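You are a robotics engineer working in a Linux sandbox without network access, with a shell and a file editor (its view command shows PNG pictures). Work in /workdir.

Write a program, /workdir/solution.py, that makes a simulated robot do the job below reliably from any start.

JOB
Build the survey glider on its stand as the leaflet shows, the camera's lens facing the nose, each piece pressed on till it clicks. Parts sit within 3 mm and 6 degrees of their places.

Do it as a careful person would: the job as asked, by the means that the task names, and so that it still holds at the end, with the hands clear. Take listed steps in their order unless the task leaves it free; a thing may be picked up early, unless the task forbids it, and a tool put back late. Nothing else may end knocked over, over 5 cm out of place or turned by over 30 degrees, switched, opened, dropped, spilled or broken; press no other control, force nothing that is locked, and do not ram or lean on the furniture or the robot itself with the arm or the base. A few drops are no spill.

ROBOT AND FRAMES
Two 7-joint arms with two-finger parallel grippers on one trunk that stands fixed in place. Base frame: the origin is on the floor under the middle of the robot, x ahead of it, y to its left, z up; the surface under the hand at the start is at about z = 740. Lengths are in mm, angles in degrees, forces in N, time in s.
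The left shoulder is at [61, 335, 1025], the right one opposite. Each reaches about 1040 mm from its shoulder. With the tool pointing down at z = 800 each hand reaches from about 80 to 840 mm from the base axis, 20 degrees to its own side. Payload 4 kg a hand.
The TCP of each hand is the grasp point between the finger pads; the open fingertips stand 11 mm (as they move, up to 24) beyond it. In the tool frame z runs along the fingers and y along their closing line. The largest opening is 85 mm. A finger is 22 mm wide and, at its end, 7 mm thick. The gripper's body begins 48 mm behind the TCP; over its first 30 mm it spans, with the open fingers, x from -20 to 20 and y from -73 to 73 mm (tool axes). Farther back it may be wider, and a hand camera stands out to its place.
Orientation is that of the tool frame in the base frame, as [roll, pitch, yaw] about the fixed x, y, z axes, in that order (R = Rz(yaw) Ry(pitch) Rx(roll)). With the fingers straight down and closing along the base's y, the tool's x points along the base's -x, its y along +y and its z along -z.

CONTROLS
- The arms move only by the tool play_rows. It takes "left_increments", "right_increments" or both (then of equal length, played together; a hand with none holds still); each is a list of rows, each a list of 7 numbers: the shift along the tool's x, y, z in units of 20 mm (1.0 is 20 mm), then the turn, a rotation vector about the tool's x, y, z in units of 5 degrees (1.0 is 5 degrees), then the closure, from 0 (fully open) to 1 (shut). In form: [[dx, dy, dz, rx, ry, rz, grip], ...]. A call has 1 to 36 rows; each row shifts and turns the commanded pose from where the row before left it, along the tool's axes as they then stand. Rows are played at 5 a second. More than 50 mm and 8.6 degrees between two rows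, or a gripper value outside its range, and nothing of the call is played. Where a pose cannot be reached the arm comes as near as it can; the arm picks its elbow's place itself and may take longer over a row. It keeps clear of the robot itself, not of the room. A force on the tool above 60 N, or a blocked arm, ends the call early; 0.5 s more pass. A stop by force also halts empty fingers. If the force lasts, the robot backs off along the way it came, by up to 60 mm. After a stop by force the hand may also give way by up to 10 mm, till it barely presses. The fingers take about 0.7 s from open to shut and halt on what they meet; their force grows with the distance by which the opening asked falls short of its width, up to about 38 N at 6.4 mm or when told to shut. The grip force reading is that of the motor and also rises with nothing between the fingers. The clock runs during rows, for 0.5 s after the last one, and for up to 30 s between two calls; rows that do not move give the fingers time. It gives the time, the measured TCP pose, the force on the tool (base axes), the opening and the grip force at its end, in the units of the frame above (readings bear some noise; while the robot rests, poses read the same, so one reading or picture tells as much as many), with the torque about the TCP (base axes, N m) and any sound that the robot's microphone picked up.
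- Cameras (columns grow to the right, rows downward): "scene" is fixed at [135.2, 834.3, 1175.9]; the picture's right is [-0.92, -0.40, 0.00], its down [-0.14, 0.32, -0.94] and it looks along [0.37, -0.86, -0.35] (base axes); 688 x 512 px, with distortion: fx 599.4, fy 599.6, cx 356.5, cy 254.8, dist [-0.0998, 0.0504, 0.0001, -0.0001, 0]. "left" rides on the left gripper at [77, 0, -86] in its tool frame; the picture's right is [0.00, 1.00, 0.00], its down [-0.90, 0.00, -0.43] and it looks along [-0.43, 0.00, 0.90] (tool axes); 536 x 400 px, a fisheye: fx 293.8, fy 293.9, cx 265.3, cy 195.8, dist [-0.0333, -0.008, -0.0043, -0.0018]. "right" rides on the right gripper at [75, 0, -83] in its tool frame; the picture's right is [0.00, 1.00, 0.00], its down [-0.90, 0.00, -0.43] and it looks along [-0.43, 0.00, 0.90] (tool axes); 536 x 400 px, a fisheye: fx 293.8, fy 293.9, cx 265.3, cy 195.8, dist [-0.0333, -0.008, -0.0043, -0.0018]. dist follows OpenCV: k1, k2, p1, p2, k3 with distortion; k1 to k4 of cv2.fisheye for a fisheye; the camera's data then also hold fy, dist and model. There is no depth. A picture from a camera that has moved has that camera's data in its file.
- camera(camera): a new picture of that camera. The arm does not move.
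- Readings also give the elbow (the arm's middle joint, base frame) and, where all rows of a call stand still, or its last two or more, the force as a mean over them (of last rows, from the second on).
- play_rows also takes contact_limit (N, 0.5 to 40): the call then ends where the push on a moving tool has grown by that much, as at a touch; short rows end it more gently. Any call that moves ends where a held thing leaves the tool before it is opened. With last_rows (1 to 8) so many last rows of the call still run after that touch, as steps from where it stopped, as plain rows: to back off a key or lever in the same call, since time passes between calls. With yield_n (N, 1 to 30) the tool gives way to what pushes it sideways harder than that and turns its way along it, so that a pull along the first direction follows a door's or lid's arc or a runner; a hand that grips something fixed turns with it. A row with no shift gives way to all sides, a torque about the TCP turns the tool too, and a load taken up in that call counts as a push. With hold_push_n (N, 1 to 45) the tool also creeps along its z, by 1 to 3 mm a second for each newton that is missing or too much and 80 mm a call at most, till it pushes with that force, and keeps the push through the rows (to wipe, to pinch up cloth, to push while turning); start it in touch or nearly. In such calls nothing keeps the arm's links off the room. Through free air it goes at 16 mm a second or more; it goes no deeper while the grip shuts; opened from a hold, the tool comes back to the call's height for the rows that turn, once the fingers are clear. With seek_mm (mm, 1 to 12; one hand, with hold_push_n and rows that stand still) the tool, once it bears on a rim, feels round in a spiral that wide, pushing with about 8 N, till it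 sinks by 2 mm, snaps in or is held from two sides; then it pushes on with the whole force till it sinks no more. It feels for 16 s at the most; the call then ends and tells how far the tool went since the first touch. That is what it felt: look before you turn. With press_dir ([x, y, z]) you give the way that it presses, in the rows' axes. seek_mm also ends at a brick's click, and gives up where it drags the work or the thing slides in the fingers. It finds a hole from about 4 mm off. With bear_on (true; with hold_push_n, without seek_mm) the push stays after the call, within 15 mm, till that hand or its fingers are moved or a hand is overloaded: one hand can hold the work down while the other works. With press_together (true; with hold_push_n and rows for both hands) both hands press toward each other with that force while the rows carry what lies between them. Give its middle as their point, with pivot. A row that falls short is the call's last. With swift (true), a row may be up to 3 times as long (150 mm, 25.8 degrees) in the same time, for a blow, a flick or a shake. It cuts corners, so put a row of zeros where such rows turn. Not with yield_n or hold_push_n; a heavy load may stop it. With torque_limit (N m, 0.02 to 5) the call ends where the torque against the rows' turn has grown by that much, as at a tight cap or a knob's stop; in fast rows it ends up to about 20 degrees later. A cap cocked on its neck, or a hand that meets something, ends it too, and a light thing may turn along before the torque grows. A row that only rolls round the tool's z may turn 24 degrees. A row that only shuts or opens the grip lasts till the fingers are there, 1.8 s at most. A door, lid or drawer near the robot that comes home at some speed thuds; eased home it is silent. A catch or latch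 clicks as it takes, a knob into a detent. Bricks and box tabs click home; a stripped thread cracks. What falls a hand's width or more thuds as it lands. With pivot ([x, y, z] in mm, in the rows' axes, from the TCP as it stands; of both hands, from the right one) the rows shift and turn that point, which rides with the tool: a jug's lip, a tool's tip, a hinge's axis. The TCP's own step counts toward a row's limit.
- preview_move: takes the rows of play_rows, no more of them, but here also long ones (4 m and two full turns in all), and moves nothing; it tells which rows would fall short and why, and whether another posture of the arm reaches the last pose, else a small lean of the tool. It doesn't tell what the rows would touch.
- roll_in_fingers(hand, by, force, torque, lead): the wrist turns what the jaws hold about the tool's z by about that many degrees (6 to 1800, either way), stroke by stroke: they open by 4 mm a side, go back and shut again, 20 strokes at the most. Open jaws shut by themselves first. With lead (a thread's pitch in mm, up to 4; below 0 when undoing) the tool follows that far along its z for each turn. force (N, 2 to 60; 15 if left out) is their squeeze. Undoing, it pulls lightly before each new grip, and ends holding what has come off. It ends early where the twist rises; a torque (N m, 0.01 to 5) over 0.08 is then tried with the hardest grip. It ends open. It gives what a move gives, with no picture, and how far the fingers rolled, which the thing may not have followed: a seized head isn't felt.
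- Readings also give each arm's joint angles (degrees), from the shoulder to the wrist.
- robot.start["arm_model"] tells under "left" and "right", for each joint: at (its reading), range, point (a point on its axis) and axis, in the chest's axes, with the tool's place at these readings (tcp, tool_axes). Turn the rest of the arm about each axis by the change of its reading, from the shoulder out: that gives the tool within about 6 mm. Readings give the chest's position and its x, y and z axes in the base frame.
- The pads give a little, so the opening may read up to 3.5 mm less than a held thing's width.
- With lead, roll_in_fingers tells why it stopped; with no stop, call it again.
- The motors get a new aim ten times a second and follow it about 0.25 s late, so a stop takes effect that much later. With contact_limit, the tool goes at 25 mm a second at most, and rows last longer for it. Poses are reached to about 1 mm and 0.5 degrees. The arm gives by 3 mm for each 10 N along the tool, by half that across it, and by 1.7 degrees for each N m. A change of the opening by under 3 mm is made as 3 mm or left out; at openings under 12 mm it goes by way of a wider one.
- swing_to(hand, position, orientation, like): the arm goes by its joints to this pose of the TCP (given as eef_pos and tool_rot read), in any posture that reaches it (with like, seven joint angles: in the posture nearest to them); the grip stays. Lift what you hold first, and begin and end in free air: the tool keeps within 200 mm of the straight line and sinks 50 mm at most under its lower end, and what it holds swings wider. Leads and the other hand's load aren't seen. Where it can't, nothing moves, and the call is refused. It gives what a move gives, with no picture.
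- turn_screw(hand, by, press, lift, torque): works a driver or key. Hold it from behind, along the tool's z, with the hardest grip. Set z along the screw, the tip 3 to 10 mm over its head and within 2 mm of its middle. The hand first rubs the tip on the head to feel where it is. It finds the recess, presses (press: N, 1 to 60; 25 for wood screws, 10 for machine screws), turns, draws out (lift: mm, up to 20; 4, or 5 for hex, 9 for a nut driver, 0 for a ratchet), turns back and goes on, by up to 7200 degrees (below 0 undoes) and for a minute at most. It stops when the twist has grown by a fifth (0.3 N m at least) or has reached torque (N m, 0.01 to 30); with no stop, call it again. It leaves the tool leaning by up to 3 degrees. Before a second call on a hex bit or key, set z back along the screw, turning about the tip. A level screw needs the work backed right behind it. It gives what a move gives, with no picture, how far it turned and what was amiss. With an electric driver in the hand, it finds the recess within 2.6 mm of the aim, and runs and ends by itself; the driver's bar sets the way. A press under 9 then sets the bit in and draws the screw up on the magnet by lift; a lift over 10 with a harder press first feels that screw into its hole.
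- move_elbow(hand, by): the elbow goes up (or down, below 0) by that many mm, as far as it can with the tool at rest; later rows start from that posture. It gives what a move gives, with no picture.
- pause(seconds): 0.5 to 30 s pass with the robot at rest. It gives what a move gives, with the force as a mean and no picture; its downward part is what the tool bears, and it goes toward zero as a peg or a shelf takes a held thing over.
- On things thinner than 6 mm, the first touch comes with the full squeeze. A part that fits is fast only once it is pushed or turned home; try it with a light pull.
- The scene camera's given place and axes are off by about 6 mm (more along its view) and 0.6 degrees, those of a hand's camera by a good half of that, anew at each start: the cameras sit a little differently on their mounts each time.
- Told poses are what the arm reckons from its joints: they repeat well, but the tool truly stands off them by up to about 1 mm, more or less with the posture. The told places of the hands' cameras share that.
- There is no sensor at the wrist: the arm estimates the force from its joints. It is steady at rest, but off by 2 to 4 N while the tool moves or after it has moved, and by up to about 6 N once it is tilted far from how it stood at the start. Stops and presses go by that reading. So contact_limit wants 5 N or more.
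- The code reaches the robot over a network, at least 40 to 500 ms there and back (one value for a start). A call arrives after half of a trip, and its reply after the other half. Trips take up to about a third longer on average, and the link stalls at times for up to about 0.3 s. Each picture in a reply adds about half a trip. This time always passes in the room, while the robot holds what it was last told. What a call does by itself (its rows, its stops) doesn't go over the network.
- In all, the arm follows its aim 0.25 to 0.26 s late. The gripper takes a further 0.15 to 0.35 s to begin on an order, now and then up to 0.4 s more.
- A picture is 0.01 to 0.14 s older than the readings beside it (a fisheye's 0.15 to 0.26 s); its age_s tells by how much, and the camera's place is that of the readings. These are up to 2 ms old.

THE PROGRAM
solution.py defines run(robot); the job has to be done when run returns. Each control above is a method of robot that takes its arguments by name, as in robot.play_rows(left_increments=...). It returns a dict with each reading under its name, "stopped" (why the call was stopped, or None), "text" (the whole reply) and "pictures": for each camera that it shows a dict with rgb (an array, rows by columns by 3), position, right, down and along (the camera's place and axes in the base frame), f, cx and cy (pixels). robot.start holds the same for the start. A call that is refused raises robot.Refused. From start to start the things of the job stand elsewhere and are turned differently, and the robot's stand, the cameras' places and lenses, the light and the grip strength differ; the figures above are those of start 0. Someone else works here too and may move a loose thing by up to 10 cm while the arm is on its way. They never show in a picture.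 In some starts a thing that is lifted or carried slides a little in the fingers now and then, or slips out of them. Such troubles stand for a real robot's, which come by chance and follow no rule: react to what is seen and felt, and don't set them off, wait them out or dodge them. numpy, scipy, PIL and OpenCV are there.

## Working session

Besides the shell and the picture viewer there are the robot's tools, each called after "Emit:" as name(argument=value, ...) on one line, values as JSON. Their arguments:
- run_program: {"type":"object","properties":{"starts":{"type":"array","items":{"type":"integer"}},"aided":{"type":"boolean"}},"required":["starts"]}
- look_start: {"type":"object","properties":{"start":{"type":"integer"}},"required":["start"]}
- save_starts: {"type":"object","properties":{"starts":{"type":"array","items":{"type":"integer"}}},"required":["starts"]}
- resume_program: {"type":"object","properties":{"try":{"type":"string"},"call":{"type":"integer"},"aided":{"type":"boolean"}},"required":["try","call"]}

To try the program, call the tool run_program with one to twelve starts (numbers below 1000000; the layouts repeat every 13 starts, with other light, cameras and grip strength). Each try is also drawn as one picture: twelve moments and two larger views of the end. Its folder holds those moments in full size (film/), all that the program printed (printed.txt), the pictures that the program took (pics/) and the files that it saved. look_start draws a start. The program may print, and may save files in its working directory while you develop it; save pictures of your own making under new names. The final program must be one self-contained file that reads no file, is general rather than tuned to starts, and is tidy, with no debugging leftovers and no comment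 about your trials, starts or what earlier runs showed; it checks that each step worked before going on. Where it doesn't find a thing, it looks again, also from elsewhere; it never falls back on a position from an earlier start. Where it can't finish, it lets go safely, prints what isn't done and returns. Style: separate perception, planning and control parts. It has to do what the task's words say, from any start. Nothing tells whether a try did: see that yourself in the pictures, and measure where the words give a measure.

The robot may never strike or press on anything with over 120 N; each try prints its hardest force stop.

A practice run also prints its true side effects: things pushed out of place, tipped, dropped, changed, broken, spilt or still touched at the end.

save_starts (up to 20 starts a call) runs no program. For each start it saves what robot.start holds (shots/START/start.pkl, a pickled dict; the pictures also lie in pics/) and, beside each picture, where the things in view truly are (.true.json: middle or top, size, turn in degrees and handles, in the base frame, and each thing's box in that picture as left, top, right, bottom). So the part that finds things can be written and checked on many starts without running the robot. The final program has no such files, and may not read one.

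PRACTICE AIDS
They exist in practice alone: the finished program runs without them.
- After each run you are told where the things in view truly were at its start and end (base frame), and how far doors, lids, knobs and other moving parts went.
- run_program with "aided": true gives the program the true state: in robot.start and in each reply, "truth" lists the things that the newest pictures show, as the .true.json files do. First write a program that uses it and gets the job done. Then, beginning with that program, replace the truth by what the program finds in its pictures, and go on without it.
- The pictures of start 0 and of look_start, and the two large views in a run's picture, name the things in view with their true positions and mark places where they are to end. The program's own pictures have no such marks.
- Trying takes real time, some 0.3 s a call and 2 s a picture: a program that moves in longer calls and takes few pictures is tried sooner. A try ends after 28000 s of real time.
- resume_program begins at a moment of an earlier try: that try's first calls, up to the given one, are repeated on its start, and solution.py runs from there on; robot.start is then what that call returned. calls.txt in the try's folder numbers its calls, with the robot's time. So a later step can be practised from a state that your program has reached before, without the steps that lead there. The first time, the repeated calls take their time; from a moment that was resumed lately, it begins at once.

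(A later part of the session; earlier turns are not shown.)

```bash
cd /workdir && cat src/g_job.py
```

```text
# ======================================================================================================
# The job
# ======================================================================================================

SURVEY_STATIONS = [(560, 340), (450, 220), (570, 100), (440, -10)]


class GiveUp(Exception):
    """The job can't be finished."""


class Mover:
    """Takes the hands through the scene."""

    def __init__(self, robot):
        self.rig = Rig(robot)
        self.eyes, self.scene = Eyes(self.rig), Scene(self.rig)

    def holds(self, hand):
        return bool(self.scene.hold) and self.scene.hold.hand == hand

    def go(self, hand, goal, step=40.0, **options):
        """One straight move, which has to arrive, and with the held piece."""
        arrived = self.rig.move(hand, goal, step, **options)
        if self.scene.hold and self.rig.opening(self.scene.hold.hand) < 1.5:
            raise Slip("the fingers are empty")
        if not arrived:
            raise Mishap(f"the {hand} hand did not get where it should")

    def travel(self, hand, goal, opening=None):
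        """Goes to a pose by a clear way, and brings empty fingers to an opening."""
        rig, widest = self.rig, max(self.rig.opening(hand), opening or 0)
        rig.lift_elbow(hand)
        legs = plan_route(self.scene, hand, goal, widest)
        for which in (other(hand), hand):
            if legs is None and not self.parked(which) and (which == hand or not self.holds(which)):
                self.park(which)
                legs = plan_route(self.scene, hand, goal, widest)
        if legs is None:
            raise Mishap(f"there is no clear way for the {hand} hand")
        for leg, long_way in legs:
            if opening and gap(gripper(widest), rig.tool(hand), self.scene.obstacles() + self.scene.hand(other(hand))) > 8:
                rig.order_opening(hand, opening)
            self.go(hand, leg, long_way=long_way)
            rig.lift_elbow(hand)
        if opening and abs(rig.opening(hand) - opening) > 4:
            rig.set_opening(hand, opening)

    def parked(self, hand):
        return apart(self.rig.tool(hand), home(hand))[0] < 15

    def park(self, hand):
        """Takes a hand home, and its arm back to the easy posture."""
        rig = self.rig
        if not self.parked(hand):
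            rig.lift_elbow(hand)
            for leg, long_way in plan_route(self.scene, hand, home(hand), rig.opening(hand)) or ():
                if not rig.move(hand, leg, long_way=long_way):
                    break
                rig.lift_elbow(hand)
            self.rise(hand, 1030)
        if not self.parked(hand) or np.abs(rig.joints(hand) - posture(hand, home(hand)).joints).max() > 45:
            rig.swing(hand, home(hand))
        if not self.parked(hand):
            raise Mishap(f"the {hand} hand can't get home")

    def rise(self, hand, height):
        tool = self.rig.tool(hand)
        if tool[2, 3] < height - 5:
            self.rig.move(hand, shift(Z * (height - tool[2, 3])) @ tool)


class Finder(Mover):
    """Finds out where things are, and keeps track of them."""

    def __init__(self, robot):
        super().__init__(robot)
        self.false_finds, self.last_sighting, self.searched = [], np.zeros(3), False

    def lose(self, piece, last_place):
        piece.place, self.last_sighting, self.searched = None, last_place[:3, 3], False

    def survey(self):
        """Brings the hands home, calibrates the cameras and finds the board, the leaflet and the kit."""
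        rig, eyes, scene = self.rig, self.eyes, self.scene
        views = {hand: [eyes.view(hand, rig.reading["pictures"][hand])] for hand in SIDE}
        for hand in SIDE:
            self.rise(hand, 1070)
        for hand in ("right", "left", "right"):
            if not self.parked(hand) and not rig.swing(hand, home(hand)):
                rig.move(hand, home(hand))
        for aside in (0, 70):
            for hand in SIDE:
                for x, y in SURVEY_STATIONS:
                    rig.move(hand, pose(home(hand)[:3, :3], (x - aside, (y + aside) * SIDE[hand], 1040 + aside / 2)))
                    views[hand].append(eyes.view(hand))
                rig.move(hand, home(hand))
            scene.board = eyes.calibrate(views)
            if scene.board is not None:
                scene.leaflet = find_leaflet(views["left"] + views["right"], scene.board)
                return self.identify(views["left"] + views["right"], 0.42)
        raise GiveUp("the board is nowhere to be seen")

    def identify(self, views, least_support):
        """Looks for the stand and the pieces, where these are missing, in some views."""
        scene = self.scene
        if scene.base is None:
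            for _, stand_body in discover([STAND], views, scene.things(), scene.board):
                bodies = [glider_body(scene.built, stand_body.place @ twin) for twin in STAND.twins]
                for body in bodies:
                    fit([body], best_views(views, body.shape, body.place), scene.surroundings())
                best = max(bodies, key=lambda body: body.evidence)
                scene.base = best.place if best.support > least_support - 0.1 else None
        for _, group in itertools.groupby(scene.missing(), lambda piece: piece.kind.colour):
            group = list(group)
            for kind, body in discover([piece.kind for piece in group], views, scene.things() + self.false_finds, scene.board):
                if body.support > least_support:
                    next(piece for piece in group if piece.kind is kind and piece.place is None).place = body.place

    def search(self):
        """Looks for what is missing from more and more places, first near where it was last seen."""
        scene, views, self.searched = self.scene, [], True
        for height, spots in ((260, ((50, 310), (-40, 190), (50, 70), (-40, -40))),
                              (190, ((-70, 330), (70, 210), (-70, 90), (70, -30), (-30, -190)))):
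            stations = [(hand, pose(home(hand)[:3, :3], np.minimum(apply(scene.board, (x, y * SIDE[hand], height)), (620, 999, 1040))))
                        for hand in SIDE for x, y in spots]
            stations.sort(key=lambda station: np.linalg.norm(apply(station[1], (-60, 0, height)) - self.last_sighting))
            for index, (hand, tool) in enumerate(stations):
                if scene.base is not None and not scene.missing():
                    return
                self.park(other(hand))
                if not self.holds(hand) and plan_route(scene, hand, tool, FULL_OPENING):
                    self.travel(hand, tool, FULL_OPENING)
                    views.append(self.eyes.view(hand))
                if index == len(stations) - 1:
                    self.identify(views, 0.42)
                elif len(views) > 1:
                    self.identify(views[-3:], 0.62)

    def track(self, target, views):
        """Measures a lying piece and its neighbours again. Raises a Mishap if one of them is no longer there."""
        scene, expected = self.scene, target.place
        near = [piece for piece in scene.loose if piece.place is not None
                and gap(piece.kind.shape, piece.place, [(target.kind.shape, expected)], 60) < 60]
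        for piece in sorted(near, key=lambda piece: piece is not target):
            body = remeasure(piece.kind, piece.place, views, scene.things(but=[piece]))
            support = min(body.support, support_in(body, views[-1]) + 0.1)
            if support > (0.52 if piece is target else 0.8) and body.seen > 60:
                piece.place = body.place
            elif piece is target or support < 0.25 and body.seen > 150:
                self.lose(piece, piece.place)
                self.identify(views[-1:], 0.55)
                if piece.place is None:
                    self.false_finds += [(piece.kind.shape, expected)] * (piece is target)
                    raise Mishap(f"the {piece.kind.name} is no longer where it was seen")

    def sight_glider(self, views, in_the_way):
        """Measures the glider in a view from each hand, and with it how far the second arm disagrees with the first."""
        scene = self.scene
        glider = glider_body(scene.built, scene.base)
        fit([glider], views, scene.surroundings() + [in_the_way], (12, 6, 3, 2), [(views[1:], OTHER_ARM_SLACK)])
        scene.base = glider.place if glider.support > 0.25 else None
        if scene.base is None:
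            raise Mishap("the stand is no longer where it was seen")

    def sight_held(self, *hands, with_glider=False):
        """Measures the held piece, and the glider if asked, with these hands' cameras.

        Gives the piece's pose as the first of these hands has to take it, since the arms don't quite agree.
        """
        scene, hold, views = self.scene, self.scene.hold, [self.eyes.view(hand) for hand in hands]
        kind, own = hold.piece.kind, views[hands.index(hold.hand)]
        if with_glider:
            self.sight_glider(views, (kind.shape, own.tool @ hold.inside))
        body, inside = held_body(kind, hold.inside, own, views, scene.things(), [] if with_glider else views[1:])
        backwards = kind is LONG_PIN and not (hold.passed or with_glider) and is_reversed(body, scene.things())
        if body.support > 0.35 or backwards:
            hold.inside = end_over_end(kind, inside) if backwards else inside
        if backwards or body.support <= 0.35 and len(views) > 1:
            hold.grip = replace(hold.grip, use=SHIFTING)
            raise Mishap(f"the {kind.name} doesn't sit in the fingers as it should")
        return body.place

    def sight_seated(self, step, seat, hand):
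        """The pose in the beam's frame of a piece that has been let go on its seat, or None if it isn't there."""
        scene, views = self.scene, [self.eyes.view(hand), self.eyes.view(other(hand))]
        self.sight_glider(views, (step.kind.shape, scene.base @ seat))
        body = seated_body(step, scene.base @ seat, views, scene.things())
        return inverse(scene.base) @ body.place if body.support > 0.4 else None


@dataclass
class Placing:
    """A piece that has been brought to its seat, and is not yet known to sit there."""
    hold: Hold
    seat: np.ndarray
    clicked: bool = False


class Builder(Finder):
    """Builds the glider."""

    def __init__(self, robot):
        super().__init__(robot)
        self.moved_aside, self.placing = [], None

    def build(self):
        self.survey()
        while self.scene.to_do:
            self.carry_out(self.scene.to_do[0])

    def carry_out(self, step):
        """Does whatever brings a step nearer, in the scene as it is, till its piece is seated."""
        scene, mishaps = self.scene, 0
        for _ in range(40):
            try:
                self.advance(step)
            except Mishap as mishap:
                print(f"{step.name}: {mishap}")
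                mishaps += 1
                self.recover(mishap, start_afresh=mishaps % 3 == 0)
            if step not in scene.to_do:
                return print(f"{step.name}: done")
            if mishaps > 9:
                break
        raise GiveUp(f"{step.name}: too many tries")

    def advance(self, step):
        scene, hold, planner = self.scene, self.scene.hold, StepPlanner(self.scene, step)
        if scene.base is None:
            self.search()
        if scene.base is None:
            raise GiveUp("the stand is nowhere to be seen")
        if not hold:
            return self.confirm(step) if self.placing else self.fetch(step)
        self.placing = None
        use = hold.grip.use if hold.piece.kind is step.kind else SHIFTING
        if use == PRESSING and (seating := planner.seating(hold.hand, hold.inside, hold.grip.width)):
            return self.seat(step, seating.seat)
        near = self.rig.tool(hold.hand)[:3, 3]
        if use != SHIFTING and (meeting := planner.meeting(hold.hand, hold.inside, hold.grip.width, near)):
            return self.hand_over(meeting)
        return self.put_down()

    def recover(self, mishap, start_afresh):
        """Takes the empty hands home. To start afresh, a held piece is taken there too, and then put down."""
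        scene = self.scene
        if scene.hold and isinstance(mishap, Slip):
            self.lose(scene.hold.piece, self.rig.tool(scene.hold.hand))
            scene.hold = None
        if scene.hold and start_afresh:
            scene.hold.grip = replace(scene.hold.grip, use=SHIFTING)
        for hand in sorted(SIDE, key=self.holds):
            if start_afresh or not self.holds(hand):
                with contextlib.suppress(Mishap):
                    self.park(hand)

    def fetch(self, step):
        """Picks up a piece for a step, or first moves aside one that is or would be in the way."""
        scene, planner = self.scene, StepPlanner(self.scene, step)
        needed = all(piece.place is None for piece in scene.loose if piece.kind is step.kind)
        if scene.missing() and (needed or not self.searched):
            self.search()
        lying = [piece for piece in scene.loose if piece.place is not None]
        wanted = [piece for piece in lying if piece.kind is step.kind]
        if not wanted:
            raise GiveUp(f"the {step.kind.name} is nowhere to be seen")
        movable = [piece for piece in lying if piece not in self.moved_aside]
        aside = overshadowed(scene, step, [piece for piece in movable if piece not in wanted])
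        plan = None if aside else planner.pick(wanted)
        if not aside and (not plan or plan.cost > NUDGING_COST):
            aside = blocking(scene, wanted, movable)
        if aside:
            self.take(plan_pick(scene, [aside]))
            if scene.hold:
                self.moved_aside.append(aside)
                self.put_down()
        elif plan:
            self.take(plan, planner.sequel)
        else:
            for piece in wanted:
                self.lose(piece, piece.place)
            raise Mishap(f"the fingers can't get at the {step.kind.name}")

    def take(self, plan, sequel=None):
        """Looks at a lying piece from near by, grips it and lifts it; or leaves it, if it lies worse than thought."""
        scene, rig, hand, piece = self.scene, self.rig, plan.hand, plan.piece
        whole_cost, own_cost, views = plan.cost, approach(scene, hand, piece, plan.grasp).cost, []
        self.park(other(hand))
        self.travel(hand, lookout(scene, hand, plan), FULL_OPENING)
        for _ in range(3):
            views = views[-1:] + [self.eyes.view(hand)]
            self.track(piece, views)
            plan = approach(scene, hand, piece, plan.grasp)
            if not plan or plan.cost > own_cost + 1:
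                if not (plan := plan_pick(scene, [piece], [hand], whole_cost + 4, sequel)):
                    return
                own_cost = approach(scene, hand, piece, plan.grasp).cost
            if len(views) > 1 and on_line(rig.tool(hand), plan.tool) and abs(rig.opening(hand) - plan.opening) < 4:
                break
            self.travel(hand, backed_off(plan.tool, plan.opening, scene.things()), plan.opening)
        self.close_on(hand, piece.kind, plan.tool, plan.grasp.grip.width)
        scene.hold = Hold(hand, piece, gripped(plan.grasp, inverse(rig.tool(hand)) @ piece.place), plan.grasp.grip)
        piece.place, self.false_finds = None, []
        self.go(hand, shift(Z * 30) @ rig.tool(hand), 15)
        self.sight_held(hand)

    def close_on(self, hand, kind, tool, width):
        """Goes in gently and grips. Backs out again if the fingers meet something, or don't find that width."""
        rig, start, opening = self.rig, self.rig.tool(hand), self.rig.opening(hand)
        if rig.move(hand, tool, 12, contact_limit=10):
            rig.set_opening(hand, 0)
            if max(width - 5, 2) < rig.opening(hand) < width + 4:
                return
            rig.set_opening(hand, opening)
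        rig.move(hand, start, 15)
        raise Mishap(f"the fingers did not get hold of the {kind.name}")

    def let_go(self, hand, width, things):
        """Opens the fingers a little, and draws them back till they are clear of these things."""
        self.rig.set_opening(hand, width + 11)
        self.go(hand, backed_off(self.rig.tool(hand), width + 11, things), 20)

    def hand_over(self, meeting):
        """Holds the piece out, and has the other hand take it."""
        scene, rig, hold, grasp = self.scene, self.rig, self.scene.hold, meeting.grasp
        giver, taker, kind, opening = hold.hand, other(hold.hand), hold.piece.kind, grasp.grip.width + 14
        self.travel(giver, meeting.place @ inverse(hold.inside))
        place = rig.tool(giver) @ hold.inside
        for _ in range(3):
            self.travel(taker, backed_off(place @ grasp.tool, opening, scene.hand(giver)), opening)
            place = self.sight_held(taker, giver)
            if on_line(rig.tool(taker), place @ grasp.tool):
                break
        if min(gap(gripper(o), grasp.tool, [(gripper(hold.grip.width), inverse(hold.inside))])
               for o in (grasp.grip.width, opening)) < 1:
            raise Mishap(f"the {kind.name} has shifted in the fingers")
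        self.close_on(taker, kind, place @ grasp.tool, grasp.grip.width)
        scene.hold = Hold(taker, hold.piece, gripped(grasp, inverse(rig.tool(taker)) @ place), grasp.grip, True)
        self.let_go(giver, hold.grip.width, scene.hand(taker))
        self.sight_held(taker, giver)

    def put_down(self):
        """Lays the held piece on a free spot of the board."""
        scene, rig, hold = self.scene, self.rig, self.scene.hold
        place = plan_put_down(scene)
        if place is None:
            raise GiveUp(f"there is no room to put the {hold.piece.kind.name} down")
        tool = place @ inverse(hold.inside)
        tool = shift(Z * max(0, -gap(gripper(hold.grip.width), tool, [(GROUND, scene.board)]))) @ tool
        self.travel(hold.hand, shift(Z * 20) @ tool)
        rig.move(hold.hand, shift(-Z) @ tool, 6, contact_limit=6)
        hold.piece.place, scene.hold = place, None
        self.let_go(hold.hand, hold.grip.width, scene.things())

    def seat(self, step, seat):
        """Brings the held piece to its seat, presses it on and lets go."""
        scene, rig, hold = self.scene, self.rig, self.scene.hold
        self.travel(hold.hand, self.over(seat, step.stroke + 18))
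        self.placing = Placing(hold, seat)
        self.watch(other(hold.hand), apply(scene.base @ seat, Z * (step.stroke + 5)))
        self.placing.clicked = self.insert(step, seat)
        scene.hold = None
        self.let_go(hold.hand, hold.grip.width, scene.things() + [(step.kind.shape, rig.tool(hold.hand) @ hold.inside)])

    def confirm(self, step):
        """Makes sure that a piece which has been let go sits where it should; if need be, presses it again."""
        scene, rig, placing = self.scene, self.rig, self.placing
        hand, width, seat = placing.hold.hand, placing.hold.grip.width, placing.seat
        grasp = nearest_grasp(placing.hold).tool
        if self.parked(hand):
            self.travel(hand, shift(Z * (step.stroke + 50)) @ scene.base @ seat @ grasp, width + 11)
            self.watch(other(hand), apply(scene.base @ seat, Z * 20))
        for presses in range(4):
            place = self.sight_seated(step, seat, hand)
            if place is None or np.linalg.norm((place - seat)[:2, 3]) > 6 or apart(place, seat)[1] > 20:
                self.placing = None
                self.lose(placing.hold.piece, scene.base @ seat)
                raise Mishap(f"the {step.kind.name} is not on its seat")
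            error = offset(seat, place)
            if (np.linalg.norm(error[:2]) < 2.5 and error[2] < 2.5 and np.linalg.norm(error[3:]) < 5
                    and (placing.clicked or presses > 1)):
                self.placing = None
                return scene.mark_done(step, placing.hold.piece, seat)
            if presses < 3:
                self.close_on(hand, step.kind, scene.base @ pose(seat[:3, :3], place[:3, 3]) @ grasp, width)
                placing.clicked |= rig.push_down(hand, max(error[2], 0))
                self.let_go(hand, width, scene.things() + [(step.kind.shape, scene.base @ place)])
        raise Mishap(f"the {step.kind.name} does not go home")

    def over(self, seat, height):
        """The tool's pose that has the held piece at a height over its seat."""
        return self.scene.base @ shift(Z * height) @ seat @ inverse(self.scene.hold.inside)

    def watch(self, hand, point):
        """Brings the free hand to where its camera sees a point from the side."""
        other_eye = apply(self.rig.tool(other(hand)), self.eyes.mount[other(hand)][:3, 3])
        for tool in itertools.islice(viewpoints(self.scene, hand, self.eyes.mount[hand], point, other_eye), 6):
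            if plan_route(self.scene, hand, tool, FULL_OPENING):
                return self.travel(hand, tool, FULL_OPENING)
        return self.park(hand)

    def insert(self, step, seat):
        """Lines the held piece up and presses, till it has gone on. Tells whether it clicked."""
        rig, hand = self.rig, self.scene.hold.hand
        for seek in (3, 5, 7):
            for height in (9, 4):
                self.height_over(seat)
                self.go(hand, self.over(shift(Y * step.aside) @ seat, step.stroke + height), 6)
            if rig.feel_in(hand, seek):
                return True
            if (height := self.height_over(seat)) < step.stroke - 5:
                return self.push_home(step, seat, height)
            self.go(hand, shift(Z * 16) @ rig.tool(hand), 8)
        raise Mishap(f"the {step.kind.name} does not go on")

    def push_home(self, step, seat, height):
        """Eases a piece that has stuck on its way, sets it straight and pushes again. Tells whether it clicked."""
        hand = self.scene.hold.hand
        for aside in (2 * step.aside, 3 * step.aside):
            if height > 3:
                self.rig.move(hand, self.over(shift(Y * aside) @ seat, height + 2), 4)
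            if self.rig.push_down(hand, height + 2):
                return True
            if (height := self.height_over(seat)) < 3:
                break
        return False

    def height_over(self, seat):
        """Measures the held piece and the glider with both cameras; gives the piece's height over its seat."""
        hand = self.scene.hold.hand
        place = self.sight_held(hand, other(hand), with_glider=True)
        return (inverse(self.scene.base) @ place - seat)[2, 3]

    def withdraw(self):
        """Puts down what is still held, and takes the hands clear."""
        if self.scene.hold and self.scene.base is not None:
            with contextlib.suppress(Mishap, GiveUp):
                self.put_down()
        for hand in SIDE if self.scene.leaflet is not None else ():
            with contextlib.suppress(Mishap):
                self.park(hand)


def run(robot):
    builder = Builder(robot)
    try:
        builder.build()
    except GiveUp as reason:
        print(f"Stopping: {reason}.")
    builder.withdraw()
    left = [step.name for step in builder.scene.to_do]
    print("Not done: " + ", ".join(left) + "." if left else "The glider is built.")
```

```bash
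cd /workdir && cat src/c_vision.py src/c3_measure.py
```

```text
# ======================================================================================================
# Perception: pictures, colours and outline fitting
# ======================================================================================================

BOARD_GREEN = np.array([81.0, 100.0, 88.7], np.float32)
LOOKS = {"dark": ["dark", "black", "neutral"]}  # Glossy black mirrors the lamp and its neighbours.


def board_colour(rgb):
    """The colour of the board in a picture, or None if it shows too little of it."""
    small = cv2.resize(rgb, None, fx=0.25, fy=0.25, interpolation=cv2.INTER_AREA).reshape(-1, 3) + 4.0
    red, blue = np.log(small[:, 0] / small[:, 1]), np.log(small[:, 2] / small[:, 1])
    green = (red < -0.03) & (red > -0.55) & (blue < 0.03) & (blue > -0.45) & (small[:, 1] > 35)
    return np.median(small[green], 0) if green.mean() > 0.03 else None


def likeness(colour, rgb):
    """How much (0 to 1) balanced pixels look like one of the kit's colours."""
    a, b = np.log(rgb[..., 0] / rgb[..., 1]), np.log(rgb[..., 2] / rgb[..., 1])
    light = np.log(rgb.max(-1) / BOARD_GREEN[1])
    if colour == "blue":
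        return ramp(b, 0.12, 0.3) * ramp(b - a, 0.25, 0.5)
    if colour == "red":
        return ramp(a, 0.15, 0.35) * ramp(b + 0.25 * a, -0.15, 0.0)
    if colour == "orange":
        return ramp(a, 0.3, 0.45) * ramp(-b - 0.25 * a, 0.0, 0.2)
    if colour == "yellow":
        return ramp(-b, 0.45, 0.7) * ramp(a, 0.48, 0.36)
    if colour == "teal":
        return ramp(-a, 0.35, 0.55) * ramp(b, 0.25, 0.15) * ramp(b - 0.25 * a, -0.16, -0.06)
    if colour == "green":
        return ramp(-a, 0.28, 0.42) * ramp(-b, 0.2, 0.32)
    if colour == "board":
        return ramp(-a, 0.04, 0.14) * ramp(-a, 0.6, 0.45) * ramp(b, 0.12, 0.02)
    if colour == "wood":
        return ramp(a, 0.0, 0.08) * ramp(a - b, 0.12, 0.25) * ramp(a, 0.5, 0.38)
    if colour == "black":
        return ramp(light, 0.2, -1.0) * np.maximum(ramp(a, -0.14, -0.04), ramp(light, -0.7, -1.1))
    neutral = ramp(a, -0.17, -0.07) * ramp(a - b, 0.33, 0.2) * ramp(b - a, 0.4, 0.25)
    if colour == "neutral":
        return neutral
    if colour == "white":
        return neutral * ramp(light, -0.3, 0.5)
    if colour == "grey":
        return np.maximum(neutral * ramp(light, 1.0, 0.6), ramp(light, -0.9, -1.3))
    return np.maximum(neutral * ramp(light, 0.5, 0.2), ramp(light, -0.9, -1.3))


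def pixel_grid(size):
    return np.stack(np.meshgrid(np.arange(size[1]), np.arange(size[0])), -1).astype(float)


class View:
    """A hand camera's fisheye picture, balanced on the board's green.

    mount is the camera's pose in the tool frame; hands are the (shape, pose) of the hands that may hide things.
    """

    def __init__(self, picture, tool, mount, green, hands=()):
        self.rgb = (picture["rgb"].astype(np.float32) + 4) * (BOARD_GREEN / green).astype(np.float32)
        self.focal = np.array([picture["f"], picture["fy"]])
        self.middle = np.array([picture["cx"], picture["cy"]])
        self.bend = np.asarray(picture["dist"], float)
        self.tool, self.mount, self.hands, self.maps = tool, mount, list(hands), {}

    @property
    def camera(self):
        return self.tool @ self.mount

    @property
    def eye(self):
        return self.camera[:3, 3]

    def seen_from(self, tool, hands):
        """The same picture, taken to be made with the hand elsewhere."""
        view = copy.copy(self)
        view.tool, view.hands = tool, hands
        return view

    def project(self, points):
        local = apply(inverse(self.camera), points)
        off = np.maximum(np.hypot(local[..., 0], local[..., 1]), 1e-9)
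        theta = np.minimum(np.arctan2(off, local[..., 2]), 1.35)
        bent = theta * np.polyval([*self.bend[::-1], 1], theta ** 2)
        return local[..., :2] * (bent / off)[..., None] * self.focal + self.middle

    def ground(self, pixels, height):
        """Where the rays through pixels meet a level plane; far away for those that don't."""
        off = (pixels - self.middle) / self.focal
        theta = np.linspace(0, 1.35, 200)
        theta = np.interp(np.linalg.norm(off, axis=-1), theta * np.polyval([*self.bend[::-1], 1], theta ** 2), theta)
        rays = np.concatenate([unit(off) * np.sin(theta)[..., None], np.cos(theta)[..., None]], -1)
        rays = rays @ self.camera[:3, :3].T
        return self.eye + rays * (height - self.eye[2]) / np.minimum(rays[..., 2:], -1e-3)

    def patch(self, solid, place):
        """The polygon that a solid covers in the picture."""
        points = apply(place, solid.skin if solid.radius > 60 else solid.corners)
        return cv2.convexHull(self.project(points).astype(np.float32))[:, 0]

    def uncovered(self, things, margin=2):
        """The mask of the pixels that show neither a hand nor one of these (shape, pose)."""
        pixels = pixel_grid(self.rgb.shape)
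        mask = self.shows(pixels).astype(np.uint8)
        for shape, place in [*things, *self.hands]:
            for solid in shape.solids:
                if (apply(place, solid.centre) - self.eye) @ self.camera[:3, 2] > 15:
                    cv2.fillConvexPoly(mask, self.patch(solid, place).round().astype(np.int32), 0)
        return cv2.erode(mask, np.ones((2 * margin + 1,) * 2, np.uint8)) > 0

    def alike(self, colour):
        if colour not in self.maps:
            self.maps[colour] = likeness(colour, cv2.GaussianBlur(self.rgb, (0, 0), 0.8)).astype(np.float32)
        return self.maps[colour]

    def shows(self, pixels, margin=4):
        height, width = self.rgb.shape[:2]
        inside = (pixels > margin).all(-1) & (pixels < [width - margin, height - margin]).all(-1)
        return inside & (np.linalg.norm(pixels - self.middle, axis=-1) < 0.53 * width - margin)

    def sample(self, pixels):
        """The colours at a 2-D array of pixels."""
        return cv2.remap(self.rgb, pixels.astype(np.float32), None, cv2.INTER_LINEAR,
                         borderMode=cv2.BORDER_REPLICATE)


@dataclass
class Body:
    """A shape being fitted. It is expected at prior, within slack (mm, then degrees) along the given axes."""
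    shape: Shape
    place: np.ndarray
    slack: tuple = (20, 20, 20, 30, 30, 30)
    axes: np.ndarray = field(default_factory=lambda: np.eye(3))
    pivot: np.ndarray = None
    support: float = 0.0
    evidence: float = 0.0
    seen: float = 0.0
    traces: list = None

    def __post_init__(self):
        self.prior = self.place.copy()
        self.pivot = self.shape.centre if self.pivot is None else np.asarray(self.pivot, float)

    def beats(self, other, margin):
        """Whether this fit explains clearly more than another, and not just by hiding more of its outline."""
        return self.evidence > other.evidence + margin and self.support * self.seen > other.support * other.seen


def outline(view, shape, place, blockers=()):
    """The visible points of a shape's outline, as a list of (solid, indices into its points)."""
    eye = apply(inverse(place), view.eye)
    found, aims, colours = [], [], []
    for solid in shape.solids:
        if solid.colour is not None:
            facing = np.einsum("ijk,ik->ij", solid.sides, eye - solid.points) > 0
            index = np.nonzero(facing[:, 0] != facing[:, 1])[0]
            index = index[view.shows(view.project(apply(place, solid.points[index])))]
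            found.append((solid, index))
            aims.append(solid.points[index] + 0.5 * outward(solid, index, eye))
            colours += [solid.colour] * len(index)
    aims, colours = apply(place, np.vstack(aims)) - view.eye, np.array(colours, str)
    rays, depth = unit(aims), np.linalg.norm(aims, axis=1)
    free = np.ones(len(rays), bool)
    for other, other_place in [(shape, place), *blockers, *view.hands]:
        there = inverse(other_place)
        other_eye, other_rays = apply(there, view.eye), rays @ there[:3, :3].T
        for solid in other.solids:
            entry = solid.entry(other_eye, other_rays)
            free &= ~((entry < depth - 1) | (np.isfinite(entry) & (colours == solid.colour)))
    splits = np.split(free, np.cumsum([len(index) for _, index in found])[:-1])
    return [(solid, index[keep]) for (solid, index), keep in zip(found, splits) if keep.any()]


def outward(solid, index, eye):
    """Unit vectors across the line of sight that point out of a solid at points of its outline."""
    normal = unit(np.cross(solid.steps[index], solid.points[index] - eye))
    return normal * np.sign((normal * solid.sides[index].sum(1)).sum(1))[:, None]


def ending(alike):
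    """How clearly (0 to 1) a likeness ends at each step of some profiles, leaving out four steps at either end."""
    inner = np.maximum(alike[:, 1:-7], np.maximum(alike[:, 2:-6], alike[:, 3:-5]))
    outer = np.minimum(alike[:, 6:-2], alike[:, 7:-1])
    return ramp(inner - outer, -0.1, 0.6) * (0.25 + 0.75 * inner)


class Trace:
    """The outline of a body in one view, and the edges of the picture that go with it."""

    def __init__(self, view, body, blockers):
        self.view, self.body = view, body
        self.parts = outline(view, body.shape, body.place, blockers)
        eye = apply(inverse(body.place), view.eye)
        none = [np.zeros((0, 3))]
        self.points = np.vstack(none + [solid.points[index] for solid, index in self.parts])
        steps = np.vstack(none + [solid.steps[index] for solid, index in self.parts])
        out = np.vstack(none + [outward(solid, index, eye) for solid, index in self.parts])
        self.colours = np.array([solid.colour for solid, index in self.parts for _ in index], str)
        pixels = self.pixels()
        along = self.pixels(steps) - pixels
        self.length = np.linalg.norm(along, axis=1)
        self.normal = unit(along[:, ::-1] * [1, -1])
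        self.normal *= np.sign((self.normal * (self.pixels(out) - pixels)).sum(1))[:, None]
        self.edges, self.trust = pixels, np.zeros(len(pixels))

    def pixels(self, aside=0.0):
        return self.view.project(apply(self.body.place, self.points + aside))

    def search(self, reach):
        """Looks across the outline, up to reach pixels, for the edge where the body's colour ends."""
        if not len(self.points):
            return
        pixels, steps = self.pixels(), np.arange(-reach - 4, reach + 5)
        line = pixels[:, None] + steps[:, None] * self.normal[:, None]
        side = (self.normal[:, ::-1] * [0.7, -0.7])[:, None]
        profile = (self.view.sample(line + side) + self.view.sample(line - side)) / 2
        change = np.linalg.norm(profile[:, 2:] - profile[:, :-2], axis=2) / (profile[:, 1:-1].mean(2) + 60)
        before, here, after = change[:, 2:-4], change[:, 3:-3], change[:, 4:-2]
        trust = np.zeros(here.shape)
        for colour in np.unique(self.colours):
            rows = self.colours == colour
            trust[rows] = np.max([ending(likeness(look, profile[rows])) for look in LOOKS.get(colour, [colour])], 0)
        trust *= ((here >= before) & (here > after)) * ramp(here, 0.03, 0.14)
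        merit = trust * np.sqrt(here) * np.exp(-0.6 * (steps[4:-4] / reach) ** 2)
        pick = np.arange(len(line)), merit.argmax(1)
        fine = 0.5 * (after[pick] - before[pick]) / np.maximum(2 * here[pick] - before[pick] - after[pick], 1e-6)
        self.edges = pixels + (steps[4:-4][pick[1]] + np.clip(fine, -0.5, 0.5))[:, None] * self.normal
        self.trust = trust[pick]

    def misses(self):
        return ((self.edges - self.pixels()) * self.normal).sum(1)

    def slopes(self, pivot):
        """How the outline moves across itself for a shift of the body and for a turn about a point (base axes)."""
        points = apply(self.body.place, self.points)
        pixels = self.view.project(points + np.vstack([np.zeros(3), 0.1 * np.eye(3)])[:, None])
        by_shift = 10 * ((pixels[1:] - pixels[0]) * self.normal).sum(-1).T
        return np.hstack([by_shift, np.radians(np.cross(points - pivot, by_shift))])

    def weights(self, spread):
        return self.trust * np.minimum(self.length / 3, 1.5) / ((1 + (self.misses() / spread) ** 2) * (0.3 + spread)) ** 2


def fit(bodies, views, blockers=(), reaches=(10, 5, 3, 2), loose=()):
    """Moves the bodies till their outlines lie on the edges in all views, and rates each body.

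    loose lists (views, slack): the common mount of these views is fitted too, within that slack about the TCP.
    """
    group = {view: len(bodies) + i for i, (members, _) in enumerate(loose) for view in members}
    mounts = [members[0].mount for members, _ in loose]
    for reach in reaches:
        traces = [(i, Trace(view, body, [*blockers, *[(b.shape, b.place) for b in bodies if b is not body]]))
                  for i, body in enumerate(bodies) for view in views]
        for spread in (0.7 * reach, 0.35 * reach):
            for _, trace in traces:
                trace.search(reach)
            for _ in range(2):
                stiffness = [np.kron(np.eye(2), b.axes) / np.square(b.slack) @ np.kron(np.eye(2), b.axes.T) for b in bodies]
                stiffness += [np.diag(1 / np.square(slack)) for _, slack in loose]
                matrix = block_diag(*stiffness)
                pull = matrix @ np.concatenate(
                    [offset(b.place, b.prior, b.pivot) for b in bodies]
                    + [offset(np.eye(4), mount @ inverse(members[0].mount)) for mount, (members, _) in zip(mounts, loose)])
                for i, trace in traces:
                    slopes = np.zeros((len(trace.points), len(pull) // 6, 6))
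                    slopes[:, i] = trace.slopes(apply(bodies[i].place, bodies[i].pivot))
                    if trace.view in group:
                        tool = trace.view.tool
                        slopes[:, group[trace.view]] = -trace.slopes(tool[:3, 3]) @ np.kron(np.eye(2), tool[:3, :3])
                    slopes = slopes.reshape(-1, len(pull))
                    weighted = slopes.T * trace.weights(spread)
                    matrix, pull = matrix + weighted @ slopes, pull + weighted @ trace.misses()
                steps = np.linalg.solve(matrix, pull).reshape(-1, 6)
                for body, step in zip(bodies, steps):
                    body.place = shift(step[:3]) @ turn(step[3:], apply(body.place, body.pivot)) @ body.place
                for view, i in group.items():
                    view.mount = shift(steps[i, :3]) @ turn(steps[i, 3:]) @ view.mount
    for i, body in enumerate(bodies):
        rate(body, [trace for j, trace in traces if j == i])


def rate(body, traces):
    """Sets how many pixels of a body's outline are in view, the share of them that lies on edges, and the
    evidence for the body: what lies on edges less what doesn't, with the small second colours counted extra."""
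    length = np.concatenate([trace.length for trace in traces])
    colours = np.concatenate([trace.colours for trace in traces])
    agree = np.concatenate([trace.trust * np.exp(-0.5 * (trace.misses() / 1.1) ** 2) for trace in traces])
    body.traces, body.seen = traces, float(length.sum())
    body.support = float(length @ agree / max(body.seen, 1.0))
    body.evidence = float(length * np.where(colours == body.shape.solids[0].colour, 1, 2) @ (agree - 0.35))


# ======================================================================================================
# Perception: measuring a held or seated piece
# ======================================================================================================

OTHER_ARM_SLACK = (2, 2, 2, 0.25, 0.25, 0.25)


def support_in(body, view):
    """The share of a fitted body's outline that lies on edges in one of its views; 1 if that shows too little."""
    part, traces = copy.copy(body), [trace for trace in body.traces or () if trace.view is view]
    if traces:
        rate(part, traces)
    return part.support if traces and part.seen > 60 else 1.0


def held_body(kind, inside, own, views, blockers, loose):
    """The fitted body of a piece in the fingers of the hand that took the view own, and its pose in that hand.

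    It can slide and tip only along the pads, and the farther it seems to have done so, the clearer that has to be.
    The mounts of the loose views are taken to be a little off.
    """
    def fitted(start):
        copies = {view: copy.copy(view) for view in views}
        slack = (2.5, 2 if own in loose else 0.8, 2.5, 2, 3, 4)
        body = Body(kind.shape, own.tool @ start, slack, own.tool[:3, :3], apply(inverse(start), 15 * Z))
        fit([body], list(copies.values()), blockers, loose=[([copies[view]], OTHER_ARM_SLACK) for view in loose])
        body.evidence -= np.dot(apart(body.place, own.tool @ inside, body.pivot), (1.5, 0.8))
        worst = min(support_in(body, view) for view in copies.values())
        return body, own.mount @ inverse(copies[own].camera) @ body.place, worst

    best = fitted(inside)
    tips = [turn(tip * Y, 15 * Z) for tip in (8, -8, 17, -17, 28, -28)]
    for change in [shift(6 * way) for way in (Z, -Z, X, -X)] + tips:
        if best[2] < (0.75 if len(views) > 1 else 0.6):
            rival = fitted(change @ inside)
            best = rival if rival[2] > 0.45 and rival[0].beats(best[0], 5) else best
    return best[:2]


def is_reversed(body, blockers):
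    """Whether the collar of a fitted long pin fits better with the ends changed over."""
    rival = Body(body.shape, end_over_end(LONG_PIN, body.place), (1, 1, 1, 1, 1, 1))
    fit([rival], [trace.view for trace in body.traces], blockers, reaches=(3, 2))
    return rival.evidence > body.evidence + 12


@functools.lru_cache(None)
def assembly(parts):
    """One shape for some (kind, seat), in the beam's frame."""
    return Shape([Solid(solid.colour, solid.corners + seat, 3 if solid.radius > 60 else 2)
                  for kind, seat in parts for solid in kind.shape.solids])


def glider_body(built, base):
    """The stand with all that is built on it, to be fitted. It stands level on the board."""
    level = frame(base[:3, 1], Z, (*base[:2, 3], BOARD_TOP + POST_HEIGHT))
    return Body(assembly(tuple(built)), level, (8, 8, 1.5, 0.4, 0.4, 3), pivot=(0, 0, 0))


def seated_body(step, place, views, blockers):
    """The fitted body of a piece that should sit at a pose, but may stand anywhere up its stroke."""
    best = None
    for height in np.arange(0, step.stroke + 5, 7):
        if best is None or best.support < 0.6:
            body = Body(step.kind.shape, shift(height * Z) @ place, (2, 2, 5, 2, 2, 4), pivot=(0, 0, 0))
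            fit([body], views, blockers, reaches=(8, 4, 3, 2))
            best = body if best is None or body.evidence > best.evidence + 8 else best
    return best
```

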